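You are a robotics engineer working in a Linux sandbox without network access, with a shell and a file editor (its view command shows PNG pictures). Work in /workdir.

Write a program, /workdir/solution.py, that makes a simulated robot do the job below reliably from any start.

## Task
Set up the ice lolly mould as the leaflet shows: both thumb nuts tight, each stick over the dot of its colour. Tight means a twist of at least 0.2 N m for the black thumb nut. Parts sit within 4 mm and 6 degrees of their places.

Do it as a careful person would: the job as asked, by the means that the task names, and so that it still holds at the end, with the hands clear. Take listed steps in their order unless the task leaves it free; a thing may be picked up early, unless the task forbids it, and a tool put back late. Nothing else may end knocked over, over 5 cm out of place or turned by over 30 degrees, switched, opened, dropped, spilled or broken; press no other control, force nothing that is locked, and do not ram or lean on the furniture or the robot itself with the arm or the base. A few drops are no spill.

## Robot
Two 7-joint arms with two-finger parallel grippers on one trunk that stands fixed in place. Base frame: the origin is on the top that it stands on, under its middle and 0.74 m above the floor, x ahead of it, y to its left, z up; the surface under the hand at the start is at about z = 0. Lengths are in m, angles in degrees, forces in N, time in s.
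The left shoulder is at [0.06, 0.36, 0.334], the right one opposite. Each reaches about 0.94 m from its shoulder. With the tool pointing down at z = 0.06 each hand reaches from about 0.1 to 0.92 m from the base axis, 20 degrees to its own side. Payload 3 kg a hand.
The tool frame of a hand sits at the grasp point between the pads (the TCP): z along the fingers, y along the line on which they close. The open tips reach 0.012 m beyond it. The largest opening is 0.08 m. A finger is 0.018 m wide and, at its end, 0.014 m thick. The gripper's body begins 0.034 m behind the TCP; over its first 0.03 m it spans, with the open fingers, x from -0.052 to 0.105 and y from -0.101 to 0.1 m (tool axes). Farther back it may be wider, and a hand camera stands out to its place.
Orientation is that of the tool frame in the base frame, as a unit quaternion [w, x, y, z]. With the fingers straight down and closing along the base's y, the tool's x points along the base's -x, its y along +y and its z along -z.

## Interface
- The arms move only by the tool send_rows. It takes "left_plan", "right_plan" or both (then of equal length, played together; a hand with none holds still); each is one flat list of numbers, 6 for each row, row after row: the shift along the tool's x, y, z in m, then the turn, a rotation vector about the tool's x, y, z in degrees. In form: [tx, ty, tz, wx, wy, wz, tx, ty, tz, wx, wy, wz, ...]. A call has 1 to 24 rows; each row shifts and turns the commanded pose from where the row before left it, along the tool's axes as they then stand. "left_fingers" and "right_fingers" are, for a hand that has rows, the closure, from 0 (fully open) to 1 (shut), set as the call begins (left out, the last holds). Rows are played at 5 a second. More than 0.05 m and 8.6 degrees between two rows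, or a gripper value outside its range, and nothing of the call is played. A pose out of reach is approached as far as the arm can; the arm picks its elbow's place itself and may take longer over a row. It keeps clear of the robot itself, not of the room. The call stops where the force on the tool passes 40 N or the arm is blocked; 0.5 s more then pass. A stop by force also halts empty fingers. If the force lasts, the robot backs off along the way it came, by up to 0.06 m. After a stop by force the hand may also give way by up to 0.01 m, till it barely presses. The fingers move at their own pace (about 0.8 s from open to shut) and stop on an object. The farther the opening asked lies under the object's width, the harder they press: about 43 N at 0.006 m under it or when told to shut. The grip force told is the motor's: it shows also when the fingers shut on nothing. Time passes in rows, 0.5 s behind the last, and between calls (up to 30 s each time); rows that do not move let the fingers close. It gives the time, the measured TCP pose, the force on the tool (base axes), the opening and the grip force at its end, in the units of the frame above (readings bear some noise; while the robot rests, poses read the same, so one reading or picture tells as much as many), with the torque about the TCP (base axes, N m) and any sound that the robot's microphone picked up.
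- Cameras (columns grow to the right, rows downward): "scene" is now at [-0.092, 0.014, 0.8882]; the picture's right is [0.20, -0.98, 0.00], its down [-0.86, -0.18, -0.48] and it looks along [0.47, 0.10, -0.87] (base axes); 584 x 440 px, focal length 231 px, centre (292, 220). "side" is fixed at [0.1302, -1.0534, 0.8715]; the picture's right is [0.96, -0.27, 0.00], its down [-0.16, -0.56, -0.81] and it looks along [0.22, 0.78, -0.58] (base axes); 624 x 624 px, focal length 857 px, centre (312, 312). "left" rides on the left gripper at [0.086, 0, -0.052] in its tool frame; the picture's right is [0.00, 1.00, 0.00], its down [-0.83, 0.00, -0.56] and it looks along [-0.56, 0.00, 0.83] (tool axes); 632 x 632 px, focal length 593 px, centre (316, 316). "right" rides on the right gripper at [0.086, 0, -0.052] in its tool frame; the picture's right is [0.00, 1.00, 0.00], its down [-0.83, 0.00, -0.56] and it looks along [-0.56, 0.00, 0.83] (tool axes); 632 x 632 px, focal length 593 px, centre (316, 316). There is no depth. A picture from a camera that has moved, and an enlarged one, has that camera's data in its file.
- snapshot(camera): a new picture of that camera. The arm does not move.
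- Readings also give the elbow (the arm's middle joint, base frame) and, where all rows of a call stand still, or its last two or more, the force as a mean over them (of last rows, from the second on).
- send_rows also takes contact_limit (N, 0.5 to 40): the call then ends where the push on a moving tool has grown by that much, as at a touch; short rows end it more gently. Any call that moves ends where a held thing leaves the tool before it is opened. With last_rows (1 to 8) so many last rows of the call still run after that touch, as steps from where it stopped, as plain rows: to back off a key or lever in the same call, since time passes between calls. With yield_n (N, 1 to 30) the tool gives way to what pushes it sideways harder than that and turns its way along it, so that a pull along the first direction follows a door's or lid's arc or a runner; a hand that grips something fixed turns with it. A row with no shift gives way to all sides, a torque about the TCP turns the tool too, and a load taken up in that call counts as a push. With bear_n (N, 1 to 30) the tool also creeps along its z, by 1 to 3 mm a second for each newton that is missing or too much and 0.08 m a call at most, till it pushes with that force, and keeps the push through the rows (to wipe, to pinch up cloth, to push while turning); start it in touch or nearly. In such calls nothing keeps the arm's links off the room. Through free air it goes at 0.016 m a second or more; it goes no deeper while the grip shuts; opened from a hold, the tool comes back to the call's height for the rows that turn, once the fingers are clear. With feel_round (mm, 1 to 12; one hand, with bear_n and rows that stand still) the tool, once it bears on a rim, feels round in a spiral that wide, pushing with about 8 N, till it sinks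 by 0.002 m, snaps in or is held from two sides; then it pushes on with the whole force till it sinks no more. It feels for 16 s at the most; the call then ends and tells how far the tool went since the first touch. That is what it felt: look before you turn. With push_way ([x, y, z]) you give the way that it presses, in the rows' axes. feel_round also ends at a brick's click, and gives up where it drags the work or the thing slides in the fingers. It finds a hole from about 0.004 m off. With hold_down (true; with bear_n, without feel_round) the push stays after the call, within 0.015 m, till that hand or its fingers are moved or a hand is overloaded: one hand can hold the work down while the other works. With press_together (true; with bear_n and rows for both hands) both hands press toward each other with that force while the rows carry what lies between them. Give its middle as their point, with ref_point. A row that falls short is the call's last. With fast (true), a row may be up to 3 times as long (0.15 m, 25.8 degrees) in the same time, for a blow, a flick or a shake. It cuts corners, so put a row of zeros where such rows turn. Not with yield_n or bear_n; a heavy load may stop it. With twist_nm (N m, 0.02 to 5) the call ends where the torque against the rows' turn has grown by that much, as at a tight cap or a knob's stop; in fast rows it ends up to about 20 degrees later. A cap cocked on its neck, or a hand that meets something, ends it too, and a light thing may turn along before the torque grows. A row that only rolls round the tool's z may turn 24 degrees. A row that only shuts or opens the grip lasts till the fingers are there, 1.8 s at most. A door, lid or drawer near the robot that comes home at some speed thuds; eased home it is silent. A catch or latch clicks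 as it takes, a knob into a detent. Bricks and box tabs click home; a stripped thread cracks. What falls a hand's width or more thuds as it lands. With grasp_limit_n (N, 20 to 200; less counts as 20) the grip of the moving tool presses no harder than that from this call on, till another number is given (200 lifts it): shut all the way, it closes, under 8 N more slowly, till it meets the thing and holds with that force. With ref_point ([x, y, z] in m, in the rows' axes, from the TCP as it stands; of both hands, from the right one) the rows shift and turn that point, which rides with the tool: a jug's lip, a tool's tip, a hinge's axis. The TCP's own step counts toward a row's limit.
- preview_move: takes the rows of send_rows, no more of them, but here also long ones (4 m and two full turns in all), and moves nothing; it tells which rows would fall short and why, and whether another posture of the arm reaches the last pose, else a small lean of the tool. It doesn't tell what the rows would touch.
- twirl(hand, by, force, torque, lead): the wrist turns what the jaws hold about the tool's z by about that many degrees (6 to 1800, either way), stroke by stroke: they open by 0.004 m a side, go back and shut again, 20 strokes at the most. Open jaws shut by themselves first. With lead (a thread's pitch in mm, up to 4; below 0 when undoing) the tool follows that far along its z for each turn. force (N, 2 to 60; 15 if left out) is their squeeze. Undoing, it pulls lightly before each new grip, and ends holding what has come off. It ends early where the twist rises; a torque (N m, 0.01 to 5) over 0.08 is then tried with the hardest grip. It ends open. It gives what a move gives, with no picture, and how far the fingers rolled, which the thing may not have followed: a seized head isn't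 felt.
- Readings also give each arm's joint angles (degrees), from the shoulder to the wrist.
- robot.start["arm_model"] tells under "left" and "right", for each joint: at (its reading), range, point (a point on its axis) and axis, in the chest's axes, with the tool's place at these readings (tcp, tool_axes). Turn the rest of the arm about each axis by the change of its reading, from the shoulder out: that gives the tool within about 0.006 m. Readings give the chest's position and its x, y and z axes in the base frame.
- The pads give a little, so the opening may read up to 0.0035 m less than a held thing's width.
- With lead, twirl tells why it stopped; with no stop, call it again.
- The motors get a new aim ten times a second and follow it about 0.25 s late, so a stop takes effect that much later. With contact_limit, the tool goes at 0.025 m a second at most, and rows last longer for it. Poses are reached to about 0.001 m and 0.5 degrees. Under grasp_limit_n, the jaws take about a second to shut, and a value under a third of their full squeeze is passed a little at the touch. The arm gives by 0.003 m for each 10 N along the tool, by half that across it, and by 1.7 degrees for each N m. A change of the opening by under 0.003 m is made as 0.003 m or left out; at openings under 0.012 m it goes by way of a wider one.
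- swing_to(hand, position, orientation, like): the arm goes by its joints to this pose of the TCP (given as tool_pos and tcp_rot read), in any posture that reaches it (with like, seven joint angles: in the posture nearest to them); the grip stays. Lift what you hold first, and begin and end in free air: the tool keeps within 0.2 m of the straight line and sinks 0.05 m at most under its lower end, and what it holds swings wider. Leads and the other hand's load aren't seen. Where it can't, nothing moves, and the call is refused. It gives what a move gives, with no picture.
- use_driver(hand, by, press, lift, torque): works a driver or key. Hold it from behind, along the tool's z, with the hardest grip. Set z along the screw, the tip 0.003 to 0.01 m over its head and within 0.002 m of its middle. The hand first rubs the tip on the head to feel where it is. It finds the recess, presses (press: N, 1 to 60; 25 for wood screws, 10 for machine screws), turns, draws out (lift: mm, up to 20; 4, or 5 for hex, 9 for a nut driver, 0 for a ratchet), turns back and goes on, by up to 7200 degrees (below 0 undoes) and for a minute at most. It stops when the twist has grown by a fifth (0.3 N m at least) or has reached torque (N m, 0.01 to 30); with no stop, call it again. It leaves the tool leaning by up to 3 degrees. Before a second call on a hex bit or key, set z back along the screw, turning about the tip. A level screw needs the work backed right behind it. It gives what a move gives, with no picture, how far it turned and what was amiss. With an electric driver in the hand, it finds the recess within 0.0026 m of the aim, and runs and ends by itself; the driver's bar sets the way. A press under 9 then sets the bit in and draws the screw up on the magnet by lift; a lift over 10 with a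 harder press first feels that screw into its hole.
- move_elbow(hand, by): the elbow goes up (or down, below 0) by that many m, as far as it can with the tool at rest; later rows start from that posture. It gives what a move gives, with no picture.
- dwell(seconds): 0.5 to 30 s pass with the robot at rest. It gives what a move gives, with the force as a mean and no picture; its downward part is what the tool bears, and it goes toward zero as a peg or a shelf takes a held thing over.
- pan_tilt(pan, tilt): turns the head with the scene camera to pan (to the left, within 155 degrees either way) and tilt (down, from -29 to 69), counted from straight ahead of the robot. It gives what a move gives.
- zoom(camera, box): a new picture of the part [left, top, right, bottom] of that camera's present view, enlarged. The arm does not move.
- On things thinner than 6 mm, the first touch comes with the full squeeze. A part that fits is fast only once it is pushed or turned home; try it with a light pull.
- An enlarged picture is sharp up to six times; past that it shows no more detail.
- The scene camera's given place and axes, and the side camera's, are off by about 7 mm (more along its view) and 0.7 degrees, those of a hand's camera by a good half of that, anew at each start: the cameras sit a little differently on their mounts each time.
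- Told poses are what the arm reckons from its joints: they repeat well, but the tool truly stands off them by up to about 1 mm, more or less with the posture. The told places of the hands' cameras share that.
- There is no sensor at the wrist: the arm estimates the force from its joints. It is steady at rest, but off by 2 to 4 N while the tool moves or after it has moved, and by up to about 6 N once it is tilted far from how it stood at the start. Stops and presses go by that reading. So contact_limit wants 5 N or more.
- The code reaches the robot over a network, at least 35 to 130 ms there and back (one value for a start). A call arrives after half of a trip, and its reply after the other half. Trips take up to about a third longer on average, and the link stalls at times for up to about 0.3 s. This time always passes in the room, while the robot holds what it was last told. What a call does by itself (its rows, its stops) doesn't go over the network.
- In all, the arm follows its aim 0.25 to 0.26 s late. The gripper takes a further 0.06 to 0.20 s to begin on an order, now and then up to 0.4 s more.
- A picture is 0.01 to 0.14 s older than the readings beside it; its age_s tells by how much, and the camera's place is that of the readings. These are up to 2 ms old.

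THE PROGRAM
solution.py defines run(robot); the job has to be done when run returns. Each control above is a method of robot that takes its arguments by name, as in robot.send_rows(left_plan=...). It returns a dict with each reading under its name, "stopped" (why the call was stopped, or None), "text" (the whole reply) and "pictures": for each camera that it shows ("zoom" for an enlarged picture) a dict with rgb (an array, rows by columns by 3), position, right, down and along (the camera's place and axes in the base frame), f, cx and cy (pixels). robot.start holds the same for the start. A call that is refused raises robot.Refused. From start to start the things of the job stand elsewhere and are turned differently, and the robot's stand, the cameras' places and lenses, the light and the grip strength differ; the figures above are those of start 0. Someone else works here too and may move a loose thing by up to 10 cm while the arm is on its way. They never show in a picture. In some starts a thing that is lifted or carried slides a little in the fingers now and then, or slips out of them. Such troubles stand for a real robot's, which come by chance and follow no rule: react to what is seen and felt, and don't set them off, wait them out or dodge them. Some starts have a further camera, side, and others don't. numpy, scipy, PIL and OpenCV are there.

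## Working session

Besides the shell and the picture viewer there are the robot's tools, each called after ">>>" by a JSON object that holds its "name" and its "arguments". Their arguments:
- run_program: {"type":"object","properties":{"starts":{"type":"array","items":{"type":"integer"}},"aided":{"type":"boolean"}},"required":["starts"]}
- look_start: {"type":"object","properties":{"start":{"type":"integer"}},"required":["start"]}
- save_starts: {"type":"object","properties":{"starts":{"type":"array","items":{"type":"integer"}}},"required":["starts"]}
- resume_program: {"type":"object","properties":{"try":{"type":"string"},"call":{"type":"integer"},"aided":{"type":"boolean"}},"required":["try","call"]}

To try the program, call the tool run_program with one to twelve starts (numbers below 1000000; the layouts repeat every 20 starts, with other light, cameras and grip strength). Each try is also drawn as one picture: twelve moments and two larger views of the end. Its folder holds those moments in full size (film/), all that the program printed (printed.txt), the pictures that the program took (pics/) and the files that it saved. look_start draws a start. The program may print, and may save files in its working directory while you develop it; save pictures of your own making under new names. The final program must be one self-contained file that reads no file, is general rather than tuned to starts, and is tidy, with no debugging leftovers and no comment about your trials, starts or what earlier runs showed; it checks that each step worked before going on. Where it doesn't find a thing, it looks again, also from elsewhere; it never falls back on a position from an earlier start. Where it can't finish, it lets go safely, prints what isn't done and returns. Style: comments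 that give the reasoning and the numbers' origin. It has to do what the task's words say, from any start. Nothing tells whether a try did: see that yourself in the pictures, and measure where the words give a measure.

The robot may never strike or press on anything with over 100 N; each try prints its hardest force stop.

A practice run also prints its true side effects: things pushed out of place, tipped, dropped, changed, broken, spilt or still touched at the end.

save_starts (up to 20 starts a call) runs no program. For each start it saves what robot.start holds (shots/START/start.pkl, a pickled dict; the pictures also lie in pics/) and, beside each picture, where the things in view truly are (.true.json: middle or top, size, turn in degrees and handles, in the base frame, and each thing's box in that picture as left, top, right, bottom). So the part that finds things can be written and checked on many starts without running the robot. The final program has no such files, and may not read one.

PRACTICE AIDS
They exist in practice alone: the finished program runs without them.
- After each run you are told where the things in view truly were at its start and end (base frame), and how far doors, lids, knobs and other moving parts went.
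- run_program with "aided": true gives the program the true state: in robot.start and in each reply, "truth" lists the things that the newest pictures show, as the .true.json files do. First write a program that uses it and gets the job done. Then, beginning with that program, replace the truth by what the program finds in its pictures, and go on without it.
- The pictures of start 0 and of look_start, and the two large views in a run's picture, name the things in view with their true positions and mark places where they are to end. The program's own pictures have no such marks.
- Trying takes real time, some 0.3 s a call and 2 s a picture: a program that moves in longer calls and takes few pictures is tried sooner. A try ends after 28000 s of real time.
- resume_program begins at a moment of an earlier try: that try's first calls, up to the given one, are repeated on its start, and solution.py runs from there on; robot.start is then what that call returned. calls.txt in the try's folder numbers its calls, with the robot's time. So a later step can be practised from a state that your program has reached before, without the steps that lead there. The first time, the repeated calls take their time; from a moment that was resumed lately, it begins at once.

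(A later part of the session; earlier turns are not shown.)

```bash
cd /workdir && cat src/p3*.py src/p4*.py
```

```text
# ---------------------------------------------------------------- the arms

BENCH = ((-0.08, -0.9), (0.76, 0.9))    # the most that the table can span, from the arms' feet on
DOWN = pose(pitch=180)                  # the tool with its fingers straight down
# The hand camera as drawn: 0.0864 m out, 0.052 m back, leaning in by 34.2 degrees.
LEAN = 34.22
MOUNT = pose(0.0864, 0, -0.052, pitch=-LEAN) @ pose(yaw=90)
# Shoulder to elbow to wrist to TCP with all joints at zero, from arm_model's points.
UPPER_ARM, FOREARM = np.array([0.0825, 0, 0.316]), np.array([-0.0825, 0, 0.384])
WRIST = np.array([-0.088, 0, 0.207])
OPEN = 0.08


class Trouble(Exception):
    """A step did not work out; it may be tried again after a new look."""


class Refusal(Trouble):
    """The robot would not begin a move."""


def finger_solids(gap):
    """The fingers as the hand camera sees them, in the tool's frame."""
    return [np.array([(x, side * (gap / 2 + y), z) for x in (-0.0105, 0.0105)
                      for y, z in ((0, 0.013), (0.016, 0.013), (0, -0.034), (0.034, -0.034))])
            for side in (-1, 1)]


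@functools.cache
def hand_boxes(gap):
    """Low and high corners of boxes around the hand, in the tool's frame."""
    g = gap / 2
    return np.array([
        ((-0.009, g, -0.010), (0.009, g + 0.015, 0.012)),           # finger tips
        ((-0.009, -g - 0.015, -0.010), (0.009, -g, 0.012)),
        ((-0.011, g, -0.034), (0.011, g + 0.026, -0.010)),          # finger roots
        ((-0.011, -g - 0.026, -0.034), (0.011, -g, -0.010)),
        ((-0.023, -0.102, -0.070), (0.023, 0.102, -0.034)),         # palm
        ((-0.032, -0.102, -0.100), (0.032, 0.102, -0.070)),
        ((-0.052, -0.025, -0.125), (0.118, 0.025, -0.042)),         # camera and its clamp
        ((-0.047, -0.095, -0.160), (0.047, 0.095, -0.100))])        # last link


def balls(a, b, radius):
    """Balls (x, y, z, radius) that fill a rod from a to b."""
    span = np.subtract(b, a)
    count = int(norm(span) / 0.03) + 2
    rod = np.full((count, 4), radius)
    rod[:, :3] = a + np.arange(count)[:, None] / (count - 1) * span
    return rod


# The head's mast leans back from a bracket on a round foot between the arms.
MAST = np.vstack([balls((0, 0, 0.11), (-0.16, 0, 0.85), 0.025),
                  balls((-0.08, 0, 0.08), (0.04, 0, 0.08), 0.036),
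                  balls((0, 0, 0.01), (0, 0, 0.04), 0.055)])


class Arm:
    def __init__(self, robot, readings, side):
        self.robot, self.readings, self.side = robot, readings, side
        model = robot.start["arm_model"][side]
        self.shoulder = np.add(robot.start["chest position"], model["point"][0])
        self.column = balls(self.shoulder * (1, 1, 0), self.shoulder, 0.069)
        self.low, self.high = np.array(model["range"], float).T
        self.out = 1 if side == "left" else -1
        # The left arm is the right one's mirror image: its rolling joints count backwards.
        self.signs = np.where(np.arange(7) % 2, 1, -self.out)
        self.mount = MOUNT
        self.barred = []            # poses that the robot would not or could not reach
        self.aim = self.tool        # the commanded pose, from which rows count
        self.held = self.grip = None
        self.grasp = None           # the tool in the held part's frame, as last measured
        # Out to its own side and high, where it hides nothing, and with the bulge of
        # its shoulder turned away from where the other arm may have to reach.
        self.rest = np.array([30.0, -15, -95, 116, -15, 75, 0])

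    def read(self, name):
        return np.array(self.readings[f"{self.side}_{name}"], float)

    @property
    def tool(self):
        return rigid(Rotation.from_quat(np.roll(self.read("tcp_rot"), -1)).as_matrix(),
                     self.read("tool_pos"))

    @property
    def joints(self):
        return self.read("joint angles")

    @property
    def gap(self):
        return float(self.read("finger_gap"))

    def forward(self, joints):
        """The tool's pose at these joint angles, and balls that fill the moving links."""
        q = joints * self.signs
        R = turn(2, q[0]) @ turn(1, q[1]) @ turn(2, q[2])
        elbow = self.shoulder + R @ UPPER_ARM
        R = R @ turn(1, q[3])
        wrist, elbow_axis = elbow + R @ FOREARM, R[:, 1]
        R = R @ turn(2, q[4]) @ turn(1, q[5])
        tool = rigid(R @ turn(2, q[6]), wrist + R @ WRIST)
        return tool, np.vstack([balls(elbow - 0.05 * elbow_axis, elbow + 0.05 * elbow_axis, 0.065),
                                balls(elbow, wrist, 0.07),
                                balls(wrist - 0.055 * R[:, 1], wrist + 0.055 * R[:, 1], 0.055),
                                balls(*apply(tool, [(0, 0, -0.17), (0, 0, -0.25)]), 0.05)])

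    def postures(self, tool):
        """All joint angles that reach a pose, in closed form for each angle of joint 7."""
        q7 = np.arange(self.low[6], self.high[6], 1.5) * self.signs[6]
        R6 = tool[:3, :3] @ turn(2, -q7)
        span = tool[:3, 3] - R6 @ WRIST - self.shoulder
        with np.errstate(invalid="ignore"):
            # The span from shoulder to wrist sets the elbow by the law of cosines.
            bend = np.arccos(((span ** 2).sum(1) - UPPER_ARM @ UPPER_ARM - FOREARM @ FOREARM)
                             / (2 * norm(UPPER_ARM) * norm(FOREARM)))
            q4 = np.degrees(bend + np.arctan2(*UPPER_ARM[::2]) - np.arctan2(*FOREARM[::2]))
            # Joints 5 and 6 turn that span as the hand sees it into the forearm's.
            u = turn(1, -q4) @ UPPER_ARM + FOREARM
            v = np.einsum("nji,nj->ni", R6, span)
            first = np.arcsin(-v[:, 1] / u[:, 0])
            found = []
            for q5 in (first, np.pi - first):
                q6 = np.arctan2(u[:, 0] * np.cos(q5), u[:, 2]) - np.arctan2(v[:, 0], v[:, 2])
                q5, q6 = np.degrees([q5, q6])
                R = R6 @ turn(1, -q6) @ turn(2, -q5) @ turn(1, -q4)
                q1, q2, q3 = np.degrees([np.arctan2(R[:, 1, 2], R[:, 0, 2]), np.arccos(R[:, 2, 2]),
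                                         np.arctan2(R[:, 2, 1], -R[:, 2, 0])])
                found += [np.stack([q1, q2, q3, q4, q5, q6, q7], 1),
                          np.stack([q1 + 180, -q2, q3 + 180, q4, q5, q6, q7], 1)]
            q = np.vstack(found) * self.signs
            q[:, :6] = (q[:, :6] + 180) % 360 - 180
        return q[np.isfinite(q).all(1)]

    def strain(self, q):
        """How awkward postures are: near a joint's end, stretched, or twisted."""
        room = np.minimum(q - self.low, self.high - q)
        room[..., 3] = np.minimum(room[..., 3], q[..., 3] - 30)     # straight at 27 degrees
        room[..., 5] = np.minimum(room[..., 5], q[..., 5] + 5)      # wrist singular at 0
        cost = (((16 - room).clip(0) / 8) ** 2).sum(-1)
        cost += (q[..., 2] / 70) ** 2 + (q[..., 4] / 110) ** 2 + ((100 - q[..., 3]).clip(0) / 40) ** 2
        return np.where(room.min(-1) > 5, cost, np.inf)

    def body(self, joints):
        """Balls that fill the whole arm in a posture."""
        q = joints * self.signs
        R = turn(2, q[0]) @ turn(1, q[1])
        tool, links = self.forward(joints)
        return np.vstack([self.column, links,
                          balls(self.shoulder - 0.08 * R[:, 1], self.shoulder + 0.08 * R[:, 1], 0.07),
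                          balls(self.shoulder, self.shoulder + R @ turn(2, q[2]) @ UPPER_ARM, 0.07),
                          balls(*apply(tool, [(0, 0, -0.07), (0, 0, -0.1)]), 0.11)])

    def call(self, control, **arguments):
        """Send a control and keep its readings.  Notices a part that has gone."""
        try:
            reply = getattr(self.robot, control)(**arguments)
        except self.robot.Refused as refusal:
            raise Refusal(f"{control} was refused: {refusal}") from None
        self.readings.update(reply)
        if self.held and (self.gap < 0.3 * self.grip.width or "left the tool" in (reply["stopped"] or "")):
            name, self.held, self.aim = self.held.shape.name, None, self.tool
            raise Trouble(f"the {name} slipped out of the fingers")
        return reply

    def rows(self, start, end, count):
        """Equal rows along the straight line between two poses."""
        step = rotvec(inv(start) @ end) / count
        shift = (end[:3, 3] - start[:3, 3]) / count
        R, spin = start[:3, :3], Rotation.from_rotvec(step, degrees=True).as_matrix()
        rows = []
        for _ in range(count):
            rows += [*map(float, shift @ R), *map(float, step)]
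            R = R @ spin
        return rows

    def can_go(self, *poses):
        """Whether the robot itself finds these straight moves in reach."""
        path = [self.aim, *poses]
        rows = sum((self.rows(a, b, 4) for a, b in zip(path, poses)), [])
        return "fall short" not in self.robot.preview_move(**{f"{self.side}_plan": rows})["text"]

    def line(self, goal, speed=0.15, touch=None, pace=7):
        """Go straight to a pose, turning by pace a row at the most.
        With touch (N), stop at a contact and return False."""
        distance, angle = apart(self.aim, goal)
        left = int(max(1, np.ceil(distance / (0.2 * speed)), np.ceil(angle / pace)))   # 0.2 s a row
        limit = {"contact_limit": touch} if touch else {}
        while left:
            start, count = self.aim, min(left, 24)
            rows = self.rows(start, goal, left)[:6 * count]
            reply = self.call("send_rows", **{f"{self.side}_plan": rows}, **limit)
            for row in np.reshape(rows, (-1, 6)):
                self.aim = self.aim @ nudge(row)
            left -= count
            if touch and reply["stopped"] and "as much as was asked" in reply["stopped"]:
                # The commanded pose stays on the line, as far along as the tool got.
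                way = goal[:3, 3] - start[:3, 3]
                done = np.clip((self.tool - start)[:3, 3] @ way / (way @ way + 1e-12), 0, 1)
                self.aim = blend(start, goal, done)
                return False
            self.check(reply, goal)
        return True

    def swing(self, joints):
        """Go by the joints to a posture."""
        goal = self.forward(joints)[0]
        quaternion = np.roll(Rotation.from_matrix(goal[:3, :3]).as_quat(), 1)
        reply = self.call("swing_to", hand=self.side, position=goal[:3, 3].tolist(),
                          orientation=quaternion.tolist(), like=[*map(float, joints)])
        self.aim = goal
        self.check(reply, goal)

    def check(self, reply, goal):
        """Make sure that the tool has followed its aim; if not, that goal is not tried again."""
        if reply["stopped"] or not near(self.tool, self.aim, 0.008, 3):
            self.aim = self.tool
            self.barred.append(goal)
            raise Trouble(f"the {self.side} arm fell short: {reply['stopped']}")

    def fingers(self, gap, force=200):
        """Drive the fingers to an opening; 200 N stands for no limit."""
        self.call("send_rows", grasp_limit_n=force,
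                  **{f"{self.side}_plan": [0.0] * 6,
                     f"{self.side}_fingers": float(np.clip(1 - gap / OPEN, 0, 1))})

    def look(self):
        # A picture is older than its readings, so let the arm come to rest first.
        self.call("send_rows", **{f"{self.side}_plan": [0.0] * 6})
        return View(self.robot.snapshot(camera=self.side)["pictures"][self.side], self)


# ---------------------------------------------------------------- planning moves

CORNERS = grid((0, 1), (0, 1), (0, 1))


def outside(boxes, points):
    """Each point's distance from the nearest of the boxes."""
    p, boxes = np.ascontiguousarray(points.T), boxes[..., None]
    beyond = np.maximum(np.maximum(boxes[:, 0] - p, p - boxes[:, 1]), 0)
    return np.sqrt((beyond ** 2).sum(1).min(0))


def box_room(boxes, where, clutter):
    """The least distance of boxes from the clutter, up to 0.03 m, and their corners."""
    corners = apply(where, np.where(CORNERS[:, None], boxes[:, 0], boxes[:, 1]).reshape(-1, 3))
    low, high = corners.min(0) - 0.03, corners.max(0) + 0.03
    close = clutter[slice(*np.searchsorted(clutter[:, 1], (low[1], high[1])))]
    close = close[(close[:, 2] > low[2]) & (close[:, 0] > low[0]) & (close[:, 0] < high[0])]
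    return outside(boxes, (close - where[:3, 3]) @ where[:3, :3]).min(initial=0.03), corners


def load_room(shape, where, clutter):
    return box_room(shape.box[None], where, clutter)[0]


class Bench:
    """What stands where, and how the arms get about without touching it."""

    def __init__(self, robot):
        self.robot = robot
        readings = dict(robot.start)
        self.arms = [Arm(robot, readings, side) for side in ("left", "right")]
        self.things = []
        self.wall = 0.6         # how far ahead the arms may go; cautious until it is measured
        # What of the robot stands still while one arm works.  The controller wants
        # about 0.01 m between its own links.
        self.still = {arm: np.vstack([MAST, self.other(arm).body(self.other(arm).rest)])
                      + (0, 0, 0, 0.01) for arm in self.arms}

    def other(self, arm):
        return self.arms[arm is self.arms[0]]

    def all(self, *shapes):
        return [thing for thing in self.things if thing.shape in shapes]

    def held(self):
        return [arm.held for arm in self.arms if arm.held]

    def clutter(self, but=()):
        """Points on everything that the hand must not touch, in the order of their y."""
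        but = [*but, *self.held()]
        points = np.vstack([np.zeros((0, 3))] + [apply(thing.pose, thing.shape.skin)
                                                 for thing in self.things if thing not in but])
        return np.asfortranarray(points[np.argsort(points[:, 1])])

    def floor(self, points):
        """The height of the table, or of the board on it, under each point."""
        height = np.zeros(np.shape(points)[:-1])
        for board in self.all(TRAY, HOLDER):
            over = np.abs(apply(inv(board.pose), points)) < board.shape.box[1]
            height = np.where(over[..., 0] & over[..., 1], BOARD_Z, height)
        return height

    def hand_room(self, tool, gap, clutter):
        """The hand's least distance from things, table and wall, counted up to 0.03 m."""
        room, corners = box_room(hand_boxes(gap), tool, clutter)
        return min(room, (corners[:, 2] - self.floor(corners)).min(), self.wall - corners[:, 0].max())

    def own_room(self, arm, tool, gap):
        """The hand's least distance from the rest of the robot."""
        spots = np.vstack([self.still[arm], arm.column + (0, 0, 0, 0.01)])
        return (outside(hand_boxes(gap), apply(inv(tool), spots[:, :3])) - spots[:, 3]).min()

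    def link_room(self, arm, joints, clutter):
        """The least distance of the arm's links from all of these."""
        links = arm.forward(joints)[1]
        low, high = links[:, :3].min(0) - 0.11, links[:, :3].max(0) + 0.11
        close = clutter[(clutter[:, 2] > low[2]) & (clutter[:, 0] < high[0])]
        spots = np.vstack([self.still[arm], np.c_[close, np.zeros(len(close))]])
        gaps = cdist(links[:, :3], spots[:, :3]) - links[:, 3:] - spots[:, 3]
        return min(gaps.min(), (links[:, 2] - links[:, 3]).min(),
                   self.wall - (links[:, 0] + links[:, 3]).max())

    def reach(self, arm, poses, gap, clutter):
        """The cost of going straight through these poses, and the posture to begin in."""
        if (any(self.hand_room(tool, gap, clutter) < 0.0004 for tool in poses[::-1])
                or any(near(tool, barred, 0.01, 5) for barred in arm.barred for tool in poses)):
            return np.inf, None
        own = min(self.own_room(arm, tool, gap) for tool in poses)
        if own < 0 or not np.isfinite(arm.strain(arm.postures(poses[-1]))).any():
            return np.inf, None
        q = arm.postures(poses[0])
        cost = arm.strain(q)
        chain, cost = [q[cost < 10]], cost[cost < 10]
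        for tool in poses[1:]:      # the arm takes the nearest posture; a jump means there is none
            q = arm.postures(tool)
            if not len(q) or not np.isfinite(cost).any():
                return np.inf, None
            q = q[cdist(chain[-1], q).argmin(1)]
            jump = np.abs(q - chain[-1]).max(1)
            cost = np.maximum(cost, arm.strain(q) + ((jump - 25).clip(0) / 10) ** 2)
            chain.append(q)
        best = np.inf, None
        cost = cost + (max(0, 0.04 - own) / 0.02) ** 2
        for i in np.argsort(cost)[::2]:
            if cost[i] > min(best[0] - 0.1, 10):
                break
            links = min(self.link_room(arm, q[i], clutter) for q in (chain[0], chain[-1]))
            total = cost[i] + (max(0, 0.04 - links) / 0.02) ** 2
            if links > 0.005 and total < best[0]:
                best = total, chain[0][i]
        return best

    def room_at(self, arm, joints, clutter):
        """The least distance of arm, hand and load from anything, in one posture."""
        tool = arm.forward(joints)[0]
        return min(self.hand_room(tool, arm.gap, clutter), self.own_room(arm, tool, arm.gap),
                   self.link_room(arm, joints, clutter),
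                   load_room(arm.held.shape, tool @ inv(arm.grasp), clutter) if arm.held else 1)

    def route(self, arm, goal, refused):
        """Postures to swing through, so that the way to the goal is clear."""
        clutter, start = self.clutter(), arm.joints

        def clear(a, b, margin):
            if any(np.abs(np.r_[a, b] - swing).max() < 12 for swing in refused):
                return False
            ends = [arm.forward(q)[0][:3, 3] for q in (a, b)]
            for t in np.array([8, 4, 12, 2, 14, 6, 10, 1, 15, 3, 13, 5, 11, 7, 9]) / 16:
                q = a + t * (b - a)
                tcp = arm.forward(q)[0][:3, 3]
                # swing_to's own bounds are 0.2 m off the line and 0.05 m down.
                if (norm(tcp - (1 - t) * ends[0] - t * ends[1]) > 0.16
                        or tcp[2] < min(ends[0][2], ends[1][2]) - 0.04
                        or self.room_at(arm, q, clutter) < margin):
                    return False
            return True

        # Leaning the shoulder back lifts the hand and bending the elbow draws it in.
        # The arm's turn, its stretch and the hand's roll may each be done early or late.
        vias = []
        for (lift, bend), (turned, stretched), rolled, twist in itertools.product(
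                ((0, 0), (15, 0), (20, 20), (15, -15), (30, 0), (0, -25), (40, 25), (30, -20)),
                ((0.5, 0.5), (0.5, 0.2), (0.5, 0.8), (0.25, 0.25), (0.75, 0.75), (0, 0), (1, 1)),
                (0.5, 1, 0), (1, 0)):
            via = start + np.array([turned, stretched] * 3 + [rolled]) * (goal - start)
            via = via * (1, 1, twist, 1, twist, 1, 1) + (0, -lift, 0, bend, 0, lift - bend, 0)
            if np.isfinite(arm.strain(via)):
                vias.append(via)
        most = min(0.028, *(self.room_at(arm, q, clutter) for q in (start, goal)))
        for margin in (most - 0.003, min(most - 0.003, 0.008)):
            if clear(start, goal, margin):
                return [goal]
            firsts, lasts = [], []
            for via in vias:
                first, last = clear(start, via, margin), clear(via, goal, margin)
                if first and last:
                    return [via, goal]
                firsts, lasts = firsts + [via] * first, lasts + [via] * last
            for first, last in itertools.product(firsts[::4], lasts[::4]):
                if clear(first, last, margin):
                    return [first, last, goal]
        return None

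    def stand_off(self, arm, joints):
        """A posture like this one, 0.045 m or more from the mast and the other arm.
        Closer than that, swing_to may find no way, while straight moves still do."""
        tool, clutter = arm.forward(joints)[0], self.clutter()
        best, most = joints, self.own_room(arm, tool, arm.gap)
        for yaw in range(0, 360, 30) if most < 0.045 else ():
            aside = pose(*turn(2, yaw) @ (0.06, 0, 0.02)) @ tool
            q = min(arm.postures(aside), key=lambda q: norm(q - joints), default=joints)
            room = self.own_room(arm, aside, arm.gap)
            if (room > most and np.abs(q - joints).max() < 25 and arm.strain(q) < 10
                    and self.room_at(arm, q, clutter) > 0.008):
                best, most = q, room
        return best

    def travel(self, arm, joints):
        """Swing to a posture, after the other arm has made room."""
        idle = self.other(arm)
        if np.abs(idle.joints - idle.rest)[:4].max() > 15 and joints is not arm.rest:
            self.travel(idle, idle.rest)
        here, refused = arm.joints, []
        start, goal = self.stand_off(arm, here), self.stand_off(arm, joints)
        if start is not here:
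            arm.line(arm.forward(start)[0])
        while len(refused) < 5 and (route := self.route(arm, goal, refused)):
            try:
                for posture in route:
                    arm.swing(posture)
                if goal is not joints:
                    arm.line(arm.forward(joints)[0])
                return
            except Refusal:
                refused.append(np.r_[arm.joints, posture])
        arm.barred.append(arm.forward(joints)[0])
        raise Refusal(f"the {arm.side} arm has no clear way")

    def look_from(self, arm, tools):
        """A picture from the best of some tool poses, each given with a cost; or None."""
        clutter = self.clutter()
        options = [(extra, *self.reach(arm, [tool], OPEN, clutter)) for extra, tool in tools]
        for _, cost, joints in sorted(options, key=lambda entry: entry[0] + entry[1])[:2]:
            if np.isfinite(cost) and self.room_at(arm, joints, clutter) > 0.005:
                with contextlib.suppress(Refusal):
                    self.travel(arm, joints)
                    return arm.look()
        return None

    def draw_back(self, arm):
        """Straight up and away from the wall, which a swing's arc could meet."""
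        x, y, z = arm.aim[:3, 3]
        arm.line(pose(min(0, self.wall - 0.22 - x), 0, max(0, 0.36 - z)) @ arm.aim, speed=0.2)


def facing(point, yaw, pitch, distance):
    """The tool pose whose camera looks at a point from that far."""
    R = (pose(yaw=yaw) @ DOWN @ pose(pitch=pitch))[:3, :3]
    return rigid(R, point - R @ apply(MOUNT, (0, 0, distance)))
```

```bash
cd /workdir && cat src/p5*.py
```

```text
# ---------------------------------------------------------------- finding things

# How far a fit may move a thing from its guess: x, y, z, then the turns about them.
ON_ITS_FOOT = (0.01, 0.01, 0.001, 0.1, 0.1, 8)
UNCALIBRATED = (0.015, 0.015, 0.01, 0.5, 0.5, 8)
SURE = 0.7      # the share of its edges that must be seen to believe in a thing


def best_fit(shape, views, rest, slack, blockers=()):
    """The one pose of a big thing that any of the views shows best, or None."""
    found = []
    for view in views:
        for guess in scan(view, shape, rest, range(0, 180, 2), 1, blockers):
            where, score = fit(shape, guess, [view], slack, 5, blockers)
            shown = view.shows(view.project(apply(where, shape.skin))).mean()
            if score > SURE and shown > 0.6:
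                found.append((score * shown, where))
    return max(found, key=lambda entry: entry[0])[1] if found else None


def find_back_edge(views):
    """How far ahead the table ends, where its beige gives way to the wall's grey; or None."""
    xs, ys = np.arange(0.62, 0.85, 0.004), np.arange(-0.9, 0.9, 0.01)
    merit = np.zeros(len(xs))
    for view in views:
        points = grid(xs, ys, [0]).reshape(len(xs), -1, 3)
        before, beyond = (view.project(points + (step, 0, 0)) for step in (-0.012, 0.012))
        seen = view.shows(before) & view.shows(beyond) & ~view.covered(points, view.fingers, 8)
        step = (pick(view.key("blue"), beyond) - pick(view.key("blue"), before))[..., 0]
        merit += (np.tanh(step / STEP["blue"]) * seen).sum(1)
    return xs[np.convolve(merit, np.ones(5), "same").argmax()] if merit.max() > 15 else None     # 0.15 m of it


def find_leaflet(scene, views):
    """The leaflet: roughly as the one big patch of print, then by its white border."""
    def on_sheet(up, across):
        return np.stack([0.193 * up, across, 0.265 * up.clip(0)], 1)

    # Print has edges both ways, a table's edge only one.
    busy = np.minimum(*(cv2.blur(np.tanh(np.abs(slope) / 4), (5, 5))
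                        for slope in np.gradient(scene.key("dark"))))
    up, across = grid(np.linspace(-0.15, 1.15, 14), np.linspace(-0.25, 0.25, 26)).T
    weight = np.where((np.abs(up - 0.5) < 0.5) & (np.abs(across) < 0.205), 1, -1)
    places = grid(np.arange(0.35, 0.7, 0.01), np.arange(-0.6, 0.6, 0.01), [0])
    merit = pick(busy, scene.project(places[:, None] + on_sheet(up, across)))[..., 0] @ weight

    # Pairs of points 0.008 m to either side of the lower half of its border.
    border, ways = along(np.array([(0, 0.21), (0, -0.21), (0.33, -0.21), (0.33, 0.21)]), 0.015)
    pairs = [(border + step * ways[:, ::-1] * (-1, 1))[border[:, 0] < 0.16] for step in (0.008, -0.008)]
    pairs = np.array([on_sheet(side[:, 0] / 0.33, side[:, 1]) for side in pairs])
    shifts = np.arange(-0.07, 0.071, 0.007)
    poses = [pose(*places[merit.argmax()] + (x, y, 0), yaw)
             for x, y, yaw in grid(shifts, shifts, range(-12, 13, 3))]
    points = np.array([apply(where, pairs) for where in poses])
    merit = np.zeros(len(poses))
    for view in views:
        uv = view.project(points)
        seen = (view.shows(uv) & ~view.covered(points, view.fingers, 3)).all(1)
        paper, table = (pick(view.key("blue"), uv[:, k])[..., 0] for k in (0, 1))
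        merit += (np.tanh((paper - table) / STEP["blue"]) * seen).sum(1)
    return poses[merit.argmax()]


def brightness(view, where, points):
    """Grey values at points of a thing, in rising order (one NaN if none is seen)."""
    grey = np.sort(view.colours(apply(where, points)).mean(1))
    return grey if len(grey) else np.array([np.nan])


def looks_right(shape, where, view):
    """Whether the colours at a fitted pose are those of the part, not just the edges."""
    if view.aspect(shape, where) is CUP_SIDE:       # a mirror has no colour of its own
        return True
    if shape is CUP:        # the inside mirrors itself and is black, but for some streaks
        inside = brightness(view, where, grid(np.linspace(-0.008, 0.008, 5),
                                              np.linspace(-0.018, 0.018, 9), [0]))
        around = brightness(view, where, along(ring(0.02, 0.031, 0.015, 0), 0.005)[0])
        return len(inside) > 25 and np.percentile(inside, 30) < 0.4 * np.percentile(around, 70)
    if shape is NUT:
        face = brightness(view, where, ring(0.009, 0.009, 0.009, -0.005))
        around = brightness(view, pose(*apply(where, shape.middle)), ring(0.026, 0.026, 0.026, 0))
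        return len(face) > 12 and np.percentile(face, 75) < 0.65 * np.median(around)
    if shape is BAR:        # a much purer blue than the cup holder's
        rgb = view.colours(apply(where, grid(np.linspace(-0.13, 0.13, 27), (-0.01, 0.01), [-0.004])))
        return len(rgb) > 8 and np.median((rgb[:, 2] - rgb[:, 0]) / (rgb[:, 2] + 1)) > 0.4
    return view.share(apply(where, grid([0], [0], np.linspace(-0.04, -0.005, 8))), shape.key) > 0.6


class Scout(Bench):
    """Finds the things on the bench."""

    def __init__(self, robot):
        super().__init__(robot)
        self.frame = self.dots = self.ends = None
        self.doubted = []       # places at which a close look did not find the part
        self.lookouts = itertools.cycle([(0.35, 0), (0.32, 0.04), (0.28, -0.05)])

    def blockers(self, but=()):
        """The solids that may hide something or be taken for it."""
        but = [*but, *self.held()]
        return [solid for thing in self.things if thing not in but
                and thing.shape not in (TRAY, HOLDER) for solid in thing.solids()]

    def overhead(self):
        """Pictures straight down on the whole bench, each time from other places."""
        # From 0.62 m a picture spans 0.66 m, so every spot is in two of them.
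        x, shift = next(self.lookouts)
        views = [self.look_from(arm, [(0, facing((x, y * arm.out + shift, 0), 0, LEAN, 0.62))])
                 for arm in self.arms for y in (0.62, 0.37, 0.12)]
        return [view for view in views if view]

    def view_of(self, arm, point, yaw, distance, pitches=(0, 15, -15)):
        """A picture of a point from about this side, or None if the arm can't get there."""
        return self.look_from(arm, [(abs(off) / 50 + abs(pitch - pitches[0]) / 15,
                                     facing(point, yaw + off, pitch, distance))
                                    for off in (0, -25, 25) for pitch in pitches])

    def calibrate(self, arm, overhead, skew):
        """Find how this hand's camera sits, from pictures of the frame all around.

        An error of the mount turns with the hand while the frame stays put, which
        tells the two apart.  Returns the pictures.
        """
        frame = self.frame
        middle = apply(frame.pose, (0, 0, DECK_Z))
        sides = sorted((heading(frame.pose) + skew + k * 90 + 45 * arm.out + 180) % 360 - 180 - 45 * arm.out
                       for k in range(4))
        views = [self.view_of(arm, middle, yaw, 0.29) for yaw in sides]    # all of it in view
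        views = [view for view in views if view]
        rough = [(np.c_[np.eye(2), -view.tool[:2, :2]], guess[:2, 3]) for view in views
                 for guess in scan(view, FRAME, pose(), [heading(frame.pose)], 1, around=(*middle[:2], 0.05))]
        score = 0
        if len(rough) > 1:
            x = np.linalg.lstsq(*map(np.concatenate, zip(*rough)), rcond=None)[0]
            frame.pose[:2, 3], arm.mount = x[:2], pose(*x[2:]) @ arm.mount
            for _ in range(2):
                start = arm.mount

                def place(x):
                    arm.mount = start @ nudge(x[3:])
                    return frame.pose @ pose(x[0], x[1], 0, x[2])

                # The mounts are off by some 4 mm and 0.4 degrees, more along the view.
                frame.pose, score = settle(FRAME, views + overhead, place,
                                           (0.01, 0.01, 2, 0.004, 0.004, 0.008, 0.5, 0.5, 0.5), 20)
        log('calibrated', arm.side, (1000 * (inv(MOUNT) @ arm.mount)[:3, 3]).round(1), round(score, 2))  #DEV
        if score < 0.8:
            arm.mount = MOUNT
            raise Trouble(f"the {arm.side} camera could not be calibrated on the frame")
        return views

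    def read_dots(self, views):
        """The dots' colours in the order of PLACES; they are on one long side only."""
        votes = {side: np.zeros((len(PLACES), len(COLOURS))) for side in (-1, 1)}
        for view, side in itertools.product(views, votes):
            if side * apply(inv(self.frame.pose), view.camera[:3, 3])[1] < DOT_Y + 0.025:
                continue
            for i, x in enumerate(PLACES):
                dot, paper = (view.colours(apply(self.frame.pose, grid(x + np.array(steps), [side * DOT_Y], [DOT_Z])))
                              for steps in ((-0.003, 0, 0.003), (-0.017, -0.013, 0.013, 0.017)))
                if len(dot) and len(paper):     # the white around a dot takes the colour cast out
                    rgb = np.median(dot, 0) / (np.median(paper, 0) + 1)
                    votes[side][i] += [np.clip(KEYS[colour](*rgb) - 0.08, 0, 0.5) for colour in COLOURS]
        # Through the open side other things show, but no colour at all six places.
        votes = max(votes.values(), key=lambda v: v.max(1).min())
        self.dots = [COLOURS[k] for k in votes.argmax(1)]
        log('dots', self.dots, np.sort(votes)[:, -2:].T.round(2).tolist())  #DEV
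        if not votes.max(1).all() or any(self.dots.count(c) != COUNTS[STICKS[c]] for c in COLOURS):
            raise Trouble("the dots on the frame could not be read")

    def table_ends(self, views):
        """How far the table goes to the right and left, by its colour."""
        ends = []
        for arm in self.arms[::-1]:
            own = [view for view in views if view.arm is arm]
            xs = np.arange(0.08, 0.68, 0.01)
            rgb = np.vstack([view.colours(grid(xs, np.arange(-0.4, 0.4, 0.01), [0])) for view in own])
            warmth = (rgb[:, 0] - rgb[:, 2]) / (rgb.sum(1) + 1)
            table = np.median(rgb[warmth > np.median(warmth)], 0)   # all else is grey or blue
            for y in np.arange(0.4, BENCH[1][1], 0.01) * arm.out:   # the arms' feet are on it
                rgb = np.vstack([view.colours(grid(xs, [y], [0])) for view in own])
                alike = (norm(unit(rgb) - unit(table), axis=1) < 0.04) & (rgb.sum(1) > 0.5 * table.sum())
                if alike.sum() <= 0.1 * len(rgb):
                    break
            ends.append(y)
        return ends

    def spot(self, shape, views, around=None):
        """The poses of all loose parts of one shape that the views show, surest first."""
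        blockers = self.blockers(but=self.loose())
        found = []
        for view in views:
            for guess, slack in self.guesses(shape, view, blockers, around):
                where, score = fit(shape, guess, [view], slack, 8, floor=self.floor(guess[:3, 3]) - 0.002)
                if (score > SURE and looks_right(shape, where, view)
                        and self.ends[0] < where[1, 3] < self.ends[1]):
                    found.append((score, where))
        poses = []
        for _, where in sorted(found, key=lambda entry: -entry[0]):
            if all(apart(where, known)[0] > 0.022 for known in poses):
                poses.append(where)
        return poses

    def guesses(self, shape, view, blockers, around):
        """Rough poses of a part in a picture, each with the slack of its fit."""
        if shape in STICKS.values():
            for tray in self.all(TRAY):     # a stick leans in its slot by 3 degrees
                for x, y in TRAY_SLOTS:
                    yield tray.pose @ pose(x, y, 0.086), (0.005, 0.005, 0.0005, 3, 3, 3)
            return
        # On a board, a cup stands 16 mm deep in a pocket and the bar lies on 10 mm rests.
        extra = {CUP: -0.016, BAR: 0.01, NUT: 0}[shape]
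        yaws = {CUP: range(0, 180, 10), BAR: range(0, 180, 2), NUT: [0]}[shape]
        usual = BOARD_Z + extra + shape.depth
        for guess in scan(view, shape, pose(z=usual), yaws, 1 if shape is BAR else 7, blockers, around):
            if not self.floor(guess[:3, 3]):
                eye = view.camera[:3, 3]
                guess[:3, 3] = eye + (guess[:3, 3] - eye) * (shape.depth - eye[2]) / (usual - eye[2])
            yield guess, ON_ITS_FOOT

    def loose(self, *shapes):
        return [thing for thing in self.all(*shapes or COUNTS) if thing.seat is None and thing not in self.held()]

    def seated(self, *shapes):
        return [thing for thing in self.all(*shapes or COUNTS) if thing.seat is not None]

    def take_stock(self, views):
        """Replace what is known of the loose parts by those that stand in these pictures."""
        self.things = [thing for thing in self.things if thing not in self.loose()]
        self.things += [Thing(shape, where) for shape, count in COUNTS.items() if len(self.all(shape)) < count
                        for where in self.spot(shape, views)[:count - len(self.all(shape))]]
        log('STOCK', *[t.shape.name + fmt(t.pose) for t in self.things if t.seat is None])  #DEV

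    def find_boards(self, views):
        """Locate the cup holder and the tray, which have the same outline."""
        self.things = [thing for thing in self.things if thing.shape not in (TRAY, HOLDER)]
        blockers = self.blockers(but=self.loose())
        where = best_fit(HOLDER, views, pose(z=BOARD_Z), ON_ITS_FOOT, blockers)
        if where is not None:
            self.things.append(Thing(HOLDER, where))
            blockers.append(apply(where, prism(0.14, 0.155, 0, -BOARD_Z, 0)))
        where = best_fit(TRAY, views, pose(z=BOARD_Z), ON_ITS_FOOT, blockers)
        if where is not None:
            # Its slots are all toward one end: the end where the colours are.
            collars = np.array([(x, y, 0.046) for x, y in TRAY_SLOTS])
            self.things.append(Thing(TRAY, max(where, where @ pose(yaw=180), key=lambda T: sum(
                view.share(apply(T, collars), colour) for view in views for colour in COLOURS))))

    def move_frame(self, where):
        """Note a new pose of the frame; what is seated in it goes along."""
        shift = where @ inv(self.frame.pose)
        for thing in self.things:
            if thing is self.frame or thing.seat is not None:
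                thing.pose = shift @ thing.pose

    def review(self):
        """Look the bench over again, since something is not as it was."""
        views = self.overhead()
        old, found = self.frame.pose, []
        seated = self.blockers(but=[thing for thing in self.things if thing.seat is None])
        for guess in [old] + [g for view in views for g in scan(view, FRAME, pose(), range(0, 180, 2), 1)]:
            guess = min(guess, guess @ pose(yaw=180), key=lambda T: apart(T, old)[1])
            found.append(fit(FRAME, guess, views, ON_ITS_FOOT, 8,
                             [apply(guess @ inv(old), solid) for solid in seated]))
        where, score = max(found, key=lambda entry: entry[1])
        log('review frame', fmt(old), fmt(where), score)  #DEV
        if score > 0.5:
            self.move_frame(level(where, 0))
        self.find_boards(views)
        self.take_stock(views)

    def survey(self, attempt):
        """Look the bench over, calibrate both hand cameras and read the dots."""
        if not attempt:
            pictures = self.robot.start["pictures"]
            edge = find_back_edge([View(pictures["scene"])] + [View(pictures[arm.side], arm) for arm in self.arms])
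            # Trunking on the wall stands out 0.03 m over the table, at the height of the hands.
            self.wall = edge - 0.05 if edge else self.wall
        for arm in self.arms:
            self.draw_back(arm)
        for arm in self.arms:
            self.travel(arm, arm.rest)
        scene = View(self.robot.snapshot(camera="scene")["pictures"]["scene"])
        views = self.overhead()
        self.things = [Thing(LEAFLET, find_leaflet(scene, views))]
        where = best_fit(FRAME, views, pose(), UNCALIBRATED, self.blockers())
        if where is None:
            raise Trouble("the mould's frame was not found")
        self.frame = Thing(FRAME, level(where, 0))
        self.things.append(self.frame)
        self.read_dots([view for arm in self.arms[::-1]
                        for view in self.calibrate(arm, [v for v in views if v.arm is arm], 15 * attempt)])
        self.ends = self.table_ends(views)
        self.find_boards(views)
        self.take_stock(views)
```

```bash
cd /workdir && cat src/p6*.py
```

```text
# ---------------------------------------------------------------- handling parts

CARRY_Z = 0.15      # a carried part's foot clears the tallest thing, a seated stick
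SPREAD = 0.016      # the fingers' opening beyond a part's width as they come down on it
RELEASE = 0.009     # and as they let go, which fits between two seated sticks
HOVER = 0.003       # a part's foot over the mouth of its seat while it is lined up


class Grip:
    """A way to hold a part.  The hand may lean, but only about the line of its pads.

    at: a pose in the part's frame, with y along that line.  The fingers' corners come
    down to its origin, and go past it sideways by no more than past.
    """

    def __init__(self, at, lean, width, cost=0.0, past=1.0):
        c, s = np.cos(np.radians(lean)), np.sin(np.radians(lean))
        aside = np.sign(s) * max(0, 0.012 * abs(s) + 0.009 * abs(c) - past)
        self.tool = at @ pose(aside, 0, 0.012 * c + 0.009 * abs(s)) @ DOWN @ pose(pitch=lean)
        self.at, self.lean, self.width = at, lean, width
        self.cost = cost + abs(lean) / 15


# Close to its own foot an arm reaches the table only with the hand leaning.  A part
# that lies is taken at 40 to 50 degrees, since the hand can then lean back as far to
# stand it up.  The grips beyond 60 degrees serve to lay it down somewhere better.
LEANS = (0, 10, -10, 20, -20, 25, -25, 30, -30, 40, -40, 45, -45, 50, -50, 60, -60)
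ACROSS = (70, -70, 90, -90, 110, -110, 130, -130)
GRIPS = {
    # By the band over the flange.  Only the narrow ends are free between seated cups.
    CUP: [Grip(pose(0, 0, -0.011, yaw), lean, 0.045, 0, 0.011)
          for yaw in (0, 180) for lean in LEANS + ACROSS[:4]]
    + [Grip(pose(0, 0, -0.011, yaw), lean, 0.023, 0.5) for yaw in (90, 270) for lean in LEANS + ACROSS[:4]]
    + [Grip(pose(0, 0, -0.06, yaw), lean, width, 0, 0.007) for lean in ACROSS
       for yaw, width in ((0, 0.0415), (180, 0.0415), (90, 0.0205), (270, 0.0205))],
    # The tips end just short of the underside, which comes to lie on the cups' rims.
    # At the bar's middle the palm would meet the sticks in the tray.
    BAR: [Grip(pose(x, 0, -0.0068, yaw), lean, 0.03, abs(x) / 0.06 + 5 * (abs(x) > 0.06))
          for x in (0, 0.03, -0.03, 0.06, -0.06, 0.1, -0.1) for yaw in (0, 180)
          for lean in (0, 15, -15, 30, -30, 45, -45)],
    # Between an arm's foot and the sticks, only a narrow sector may be free.
    NUT: [Grip(pose(0, 0, -0.013 if abs(lean) < 45 else -0.011, yaw), lean, 0.026, yaw % 15 / 3, 0.012)
          for yaw in range(0, 360, 5) for lean in LEANS[:-2] if abs(lean) > 20 or yaw % 15 == 0],
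    # By the handle's faces; lying flat it offers only the edges of handle and blade.
    **dict.fromkeys(STICKS.values(), [
        Grip(pose(0, 0, -0.02, yaw), lean, 0.006, 0, 0.005 if abs(lean) > 35 else 1)
        for yaw in (90, 270) for lean in LEANS + ACROSS] + [
        Grip(pose(0, 0, z, yaw), lean, width, 1, 0.0027) for yaw in (0, 180)
        for z, width, leans in ((-0.026, 0.013, LEANS[9:] + ACROSS[:6]),
                                (-0.068, 0.0095, ACROSS), (-0.1, 0.0095, ACROSS)) for lean in leans])}
GRIPS = {shape: sorted(grips, key=lambda grip: grip.cost) for shape, grips in GRIPS.items()}


class Way:
    """How an arm gets down to a part's pose with a grip, and up again the same way."""

    def __init__(self, cost, arm, grip, where=None, low=None, top=None, joints=None):
        self.cost, self.arm, self.grip, self.where = cost, arm, grip, where
        self.low = low                          # the tool where the plumb stretch begins
        self.top, self.joints = top, joints     # the tool and the posture at the upper end
        self.short = 0.0                        # how far over its seat the part is let go


class Seat:
    """A part's place in a base: it goes in by deep, and may be off by play as it enters."""

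    def __init__(self, base, index, local, deep, play):
        self.base, self.index, self.local, self.deep, self.play = base, index, local, deep, play

    @property
    def pose(self):
        return self.base.pose @ self.local

    def goals(self, shape):
        """All parts fit either way round, and a nut any way."""
        return [self.pose @ pose(yaw=yaw) for yaw in range(0, 360, 30 if shape is NUT else 180)]


def stance(shape, grip, rest):
    """A rest, spun about the part's own axis so that this grip can set it down; or None."""
    if shape is NUT and rest is RESTS[NUT][1]:
        # So near the table, a hand can lean by 75 degrees in all.  That is enough to
        # take an upturned nut past its balance, and it drops on to its rim.
        rest = resting(NUT, pitch=105)
    for spin in (0, 180):
        where = rest @ pose(yaw=spin - heading(grip.at) * (shape is NUT))
        tool = where @ grip.tool
        lowest = box_room(hand_boxes(OPEN), tool, np.zeros((0, 3)))[1][:, 2].min()
        if abs(tool[2, 1]) < 0.05 and tool[2, 2] < -0.3 and lowest > 0.0004:
            return where
    return None


def cheapest(ways):
    return sorted(filter(None, ways), key=lambda way: way.cost)


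class Handler(Scout):
    """Takes parts up and sets them down."""

    def way(self, arm, grip, thing, where, spread, clutter, deep=0.03):
        """The way to a pose whose lowest stretch, deep, is plumb; None if there is none."""
        tool = where @ grip.tool
        if tool[2, 2] > -0.3 or self.hand_room(tool, grip.width + spread, clutter) < 0.0004:
            return None
        low, gap = above(tool, deep), grip.width + spread
        plumb = [low, above(tool, 0.015), tool]
        if self.reach(arm, plumb, gap, clutter)[1] is None:
            return None
        rise = max(CARRY_Z - apply(where, thing.shape.corners)[:, 2].min() - deep, 0.03)
        # Backing off along the fingers keeps the part in the camera's view.  Near its own
        # foot, the arm may only be able to rise if it also goes outward or leans the hand.
        outward = pose(*0.07 * unit(tool[:2, 3] - arm.shoulder[:2]), rise) @ low
        tops = (low @ pose(z=rise / tool[2, 2]), raised(low, rise), outward,
                outward @ pose(pitch=20), outward @ pose(pitch=-20))
        for extra, top in enumerate(tops):
            between = [blend(top, low, t) for t in (0, 0.33, 0.67)]
            if min(load_room(thing.shape, T @ inv(grip.tool), clutter) for T in between) > 0.004:
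                cost, joints = self.reach(arm, between + plumb, gap, clutter)
                if joints is not None:
                    return Way(cost + grip.cost + extra, arm, grip, where, low, top, joints)
        return None

    def way_in(self, arm, grip, thing, seat, clutter):
        """The cheapest way to a seat, or None.  A stick that is held askew is let go
        part way in, before the hand meets its neighbours; the slot guides it down."""
        for short in (0, 0.02, 0.035, 0.045) if thing.shape in STICKS.values() else (0,):
            for way in cheapest(self.way(arm, grip, thing, raised(goal, short), RELEASE, clutter,
                                         seat.deep - short + 0.01) for goal in seat.goals(thing.shape)):
                way.short, way.cost = short, way.cost + 100 * short
                return way
        return None

    def pickups(self, thing):
        """A function that gives the way of an arm and a grip to a part."""
        clutter = self.clutter(but=[thing])

        @functools.cache
        def pickup(arm, grip):
            if thing not in self.held():
                return self.way(arm, grip, thing, thing.pose, SPREAD, clutter)
            return Way(0, arm, grip) if arm.held and arm.grip is grip else None

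        return pickup

    def see(self, thing, views):
        """Correct a loose part's pose from close pictures; the newest must show it there."""
        shape = thing.shape
        in_tray = shape in STICKS.values() and tilt(thing.pose) < 10
        slack = (0.004, 0.004, 0.001, 2, 3, 4) if in_tray else ON_ITS_FOOT
        floor = self.floor(thing.pose[:3, 3]) - 0.002 if tilt(thing.pose) < 10 else -1
        where, score = fit(shape, thing.pose, views[-1:], slack, 25, floor=floor)
        log('see', shape.name, fmt(thing.pose), fmt(where), round(score, 2), looks_right(shape, where, views[-1]))  #DEV
        if score < (0.5 if looks_right(shape, where, views[-1]) else 0.8):
            self.doubted.append(thing.centre)
            raise Trouble(f"the {shape.name} is not where it was")
        # Two heights of view give its height too, unless it was moved between them.
        if len(views) > 1 and apart(where, thing.pose)[0] < 0.003:
            where = fit(shape, thing.pose, views, slack, 15, floor=floor)[0]
            log('   both', fmt(where))  #DEV
        thing.pose = where

    def pick_up(self, thing, way):
        arm, grip, name = way.arm, way.grip, thing.shape.name
        if arm.held:
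            return
        arm.fingers(grip.width + SPREAD)
        self.travel(arm, way.joints)
        views = [arm.look()]
        if views[0].shows(views[0].project(apply(thing.pose, grip.tool[:3, 3]))):
            self.see(thing, views)
        # A last look from just above it, since it may be moved at any time.
        arm.line(above(thing.pose @ grip.tool, 0.035), 0.12)
        self.see(thing, views + [arm.look()])
        if apart(thing.pose, way.where)[0] > 0.012:
            raise Trouble(f"the {name} has been moved")
        goal = thing.pose @ grip.tool
        # Beside a part that lies flat, the fingers may well touch the table.
        if not arm.line(goal, 0.02, touch=8) and apart(arm.tool, goal)[0] > 0.0025:
            arm.barred.append(goal)
            raise Trouble(f"the fingers met something on the way to the {name}")
        arm.fingers(0)
        if not -0.0035 < arm.gap - grip.width < 0.002:      # the pads give by up to 3.5 mm
            arm.fingers(min(arm.gap, grip.width) + SPREAD + abs(arm.gap - grip.width))
            arm.barred.append(goal)
            raise Trouble(f"the fingers did not close squarely on the {name}")
        # The pads have drawn it to their middle and squared it.
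        held = inv(arm.tool) @ goal
        arm.grasp = grip.tool @ inv(pose(held[0, 3], 0, held[2, 3], pitch=rotvec(held)[1]))
        arm.held, arm.grip = thing, grip
        arm.line(above(arm.aim, 0.03), 0.05)
        arm.line(way.top)

    def see_held(self, view):
        """Measure how the part sits in the fingers, which fix all but a slide between them."""
        arm = view.arm
        shape, grasp = arm.held.shape, arm.grasp
        if shape in STICKS.values():        # it may have swivelled: find where its colour ends
            def ending(swivel):
                where = view.tool @ pose(pitch=swivel) @ inv(grasp)
                edge = np.copysign(0.00475, apply(inv(where), view.camera[:3, 3])[1]) * (arm.grip.width < 0.008)
                before, beyond = (view.share(apply(where, grid([0], [edge], way * np.arange(1, 9) - shape.depth)),
                                             shape.key) for way in (0.0015, -0.0015))
                return before - beyond - abs(swivel) / 100

            grasp = grasp @ pose(pitch=-max(np.arange(-20, 20, 0.5), key=ending))
        where, score = settle(shape, [view], lambda six: view.tool @ nudge(six) @ inv(grasp),
                              (0.002, 0.0007, 0.001, 1, 3, 1), 25)
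        log('held', shape.name, (1000 * (inv(view.tool) @ where @ arm.grasp)[:3, 3]).round(1), rotvec(inv(view.tool) @ where @ arm.grasp).round(1), round(score, 2))  #DEV
        # A cup or a nut shows too little of itself to better the grip as it was taken.
        slid = not near(where @ grasp, view.tool, 0.003, 4)
        if score > 0.5 and (slid or shape not in (CUP, NUT)):
            arm.held.pose, arm.grasp = where, inv(where) @ view.tool
            view.load = arm.held.solids()

    def see_base(self, base, views):
        """The pose of the frame or its bar, as the arm that took the views finds it."""
        # The bar hides much of the frame, but has only 1 mm of play on it.
        by_bar = base is self.frame and [self.see_base(bar, views) for bar in self.seated(BAR)]
        blockers = self.blockers(but=[self.frame, base, *self.all(CUP, LEAFLET)])
        if base is self.frame:
            blockers += [solid for cup in self.seated(CUP) for solid in cup.solids()[:2]]
        where, score = fit(base.shape, base.pose, views, (0.003, 0.003, 0.0007, 0.15, 0.15, 1),
                           5 if by_bar else 25, blockers)
        log('base', base.shape.name, fmt(base.pose), fmt(where), round(score, 2))  #DEV
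        if by_bar and (score < 0.4 or not near(where, base.pose, 0.002, 1)):
            return base.pose
        if score < 0.45:
            raise Trouble(f"the {base.shape.name} is not where it was")
        self.move_frame(level(where, 0))        # the frame stands loose, and creeps
        return where

    def line_up(self, arm, seat, local):
        """Bring the held part to stand just over its seat, by eye; returns the seat's pose."""
        thing = arm.held
        if thing.shape is BAR:      # from straight above, the bar hides the frame
            for aside in (arm.aim @ pose(y=0.06), arm.aim @ pose(y=-0.06)):
                if self.hand_room(aside, arm.gap, self.clutter()) > 0.015 and arm.can_go(aside):
                    arm.line(aside)
                    break
        corners = thing.shape.corners
        foot = corners[corners[:, 2] < 0.001 - thing.shape.depth]
        views = []
        for attempt in range(7):
            views = views[:1] + [arm.look()]
            # Close over the bar, a stick's tip takes on the bar's blue and seems shorter.
            if not attempt or thing.shape not in STICKS.values():
                self.see_held(views[-1])
            goal = self.see_base(seat.base, views) @ local
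            wanted = raised(goal, seat.deep + HOVER)
            miss = apply(wanted, foot) - apply(thing.pose, foot)
            log('miss', (np.abs(miss).max(0) * 1000).round(2))  #DEV
            # The arm settles within about 0.5 mm by chance, so ask for less with each try.
            if (norm(miss[:, :2], axis=1).max() < seat.play * (0.5 + 0.1 * attempt)
                    and np.abs(miss[:, 2]).max() < HOVER / 2):
                break
            # After a short step, friction holds the joints about as far off their aim as before.
            lag = inv(views[-1].tool) @ arm.aim if np.abs(miss).max() < 0.005 else np.eye(4)
            arm.line(wanted @ arm.grasp @ blend(np.eye(4), lag, 0.7), 0.08)
        return goal

    def height(self, arm, goal):
        """How far the held part still is over a pose."""
        return (arm.tool - goal @ arm.grasp)[2, 3]

    def lower(self, arm, goal, height, speed):
        """Go plumb down to this height over the goal, or to a touch before that."""
        return arm.line(raised(arm.aim, height - self.height(arm, goal)), speed, touch=6)

    def feel_in(self, arm, width):
        """Bear down and feel round for the hole, within so many millimetres."""
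        arm.call("send_rows", bear_n=8, feel_round=width, push_way=(-arm.tool[2, :3]).tolist(),
                 **{f"{arm.side}_plan": [0.0] * 12})
        arm.aim = arm.tool

    def insert(self, seat, way):
        """Line the held part up and lower it into its seat; returns the seat's pose."""
        arm, shape = way.arm, way.arm.held.shape
        local = inv(seat.base.pose) @ raised(way.where, -way.short)
        # If it met the rim though it looked right, the eye errs: try to either side.
        for dither in (0, 1, -1):
            goal = self.line_up(arm, seat, local @ pose(y=dither * seat.play))
            # Slowly at the mouth: a stop comes 0.25 s late, which is 2 mm or 7 N at this pace.
            entered = self.lower(arm, goal, max(0, seat.deep - 0.008), 0.008)
            log('entry', entered, round(1000 * (seat.deep - self.height(arm, goal)), 1))  #DEV
            # On the stud's top, the arm's give alone lets the hand sink by up to 2 mm.
            if shape is NUT and not entered and self.height(arm, goal) > seat.deep - 0.003:
                self.feel_in(arm, 3)
                log('felt', round(1000 * (seat.deep - self.height(arm, goal)), 1))  #DEV
            if entered or self.height(arm, goal) < seat.deep - 0.003:
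                # The last millimetre it sinks by itself, and centres as it does.
                if shape is not NUT:
                    self.lower(arm, goal, way.short + 0.001, 0.025)
                if shape is BAR and self.height(arm, goal) > 0.003:     # it has caught on the studs
                    self.feel_in(arm, 2)
                log('lowered', fmt(inv(goal) @ arm.tool @ inv(arm.grasp)))  #DEV
                return goal
            arm.line(raised(arm.aim, 0.015), 0.05)
            arm.line(way.top)
        arm.barred.append(way.low)
        raise Trouble(f"the {shape.name} does not go in")

    def let_go(self, way):
        """Open the fingers a little and go back up."""
        arm = way.arm
        arm.held.pose, arm.held = way.where, None
        arm.fingers(arm.grip.width + RELEASE)
        arm.line(raised(arm.aim, 0.03), 0.05)
        arm.line(way.top)

    def spare_places(self, shape, rest, clutter):
        """Shifts and turns that bring a rest to bare table with room all round, the handiest first."""
        spots = grid(np.arange(0.15, 0.62, 0.03), np.arange(self.ends[0] + 0.12, self.ends[1] - 0.12, 0.03))
        # An arm works best about 0.45 m from its shoulder.
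        awkward = sum((norm(spots - arm.shoulder[:2], axis=1) - 0.45) ** 2 for arm in self.arms)
        taken = np.zeros((0, 2))
        for spot in spots[np.argsort(awkward)]:
            if norm(taken - spot, axis=1).min(initial=1) > 0.07:
                for yaw in range(0, 360, 30):
                    if load_room(shape, pose(*spot, 0, yaw) @ rest, clutter) > 0.015:
                        taken = np.vstack([taken, spot])
                        yield pose(*spot, 0, yaw)

    def set_down(self, way):
        """Stand the held part on the table."""
        arm, thing = way.arm, way.arm.held
        self.travel(arm, way.joints)
        self.see_held(arm.look())
        arm.line(raised(way.where, 0.015) @ arm.grasp)
        self.see_held(arm.look())
        arm.line(way.where @ arm.grasp, 0.01, touch=5)
        self.let_go(way)
```

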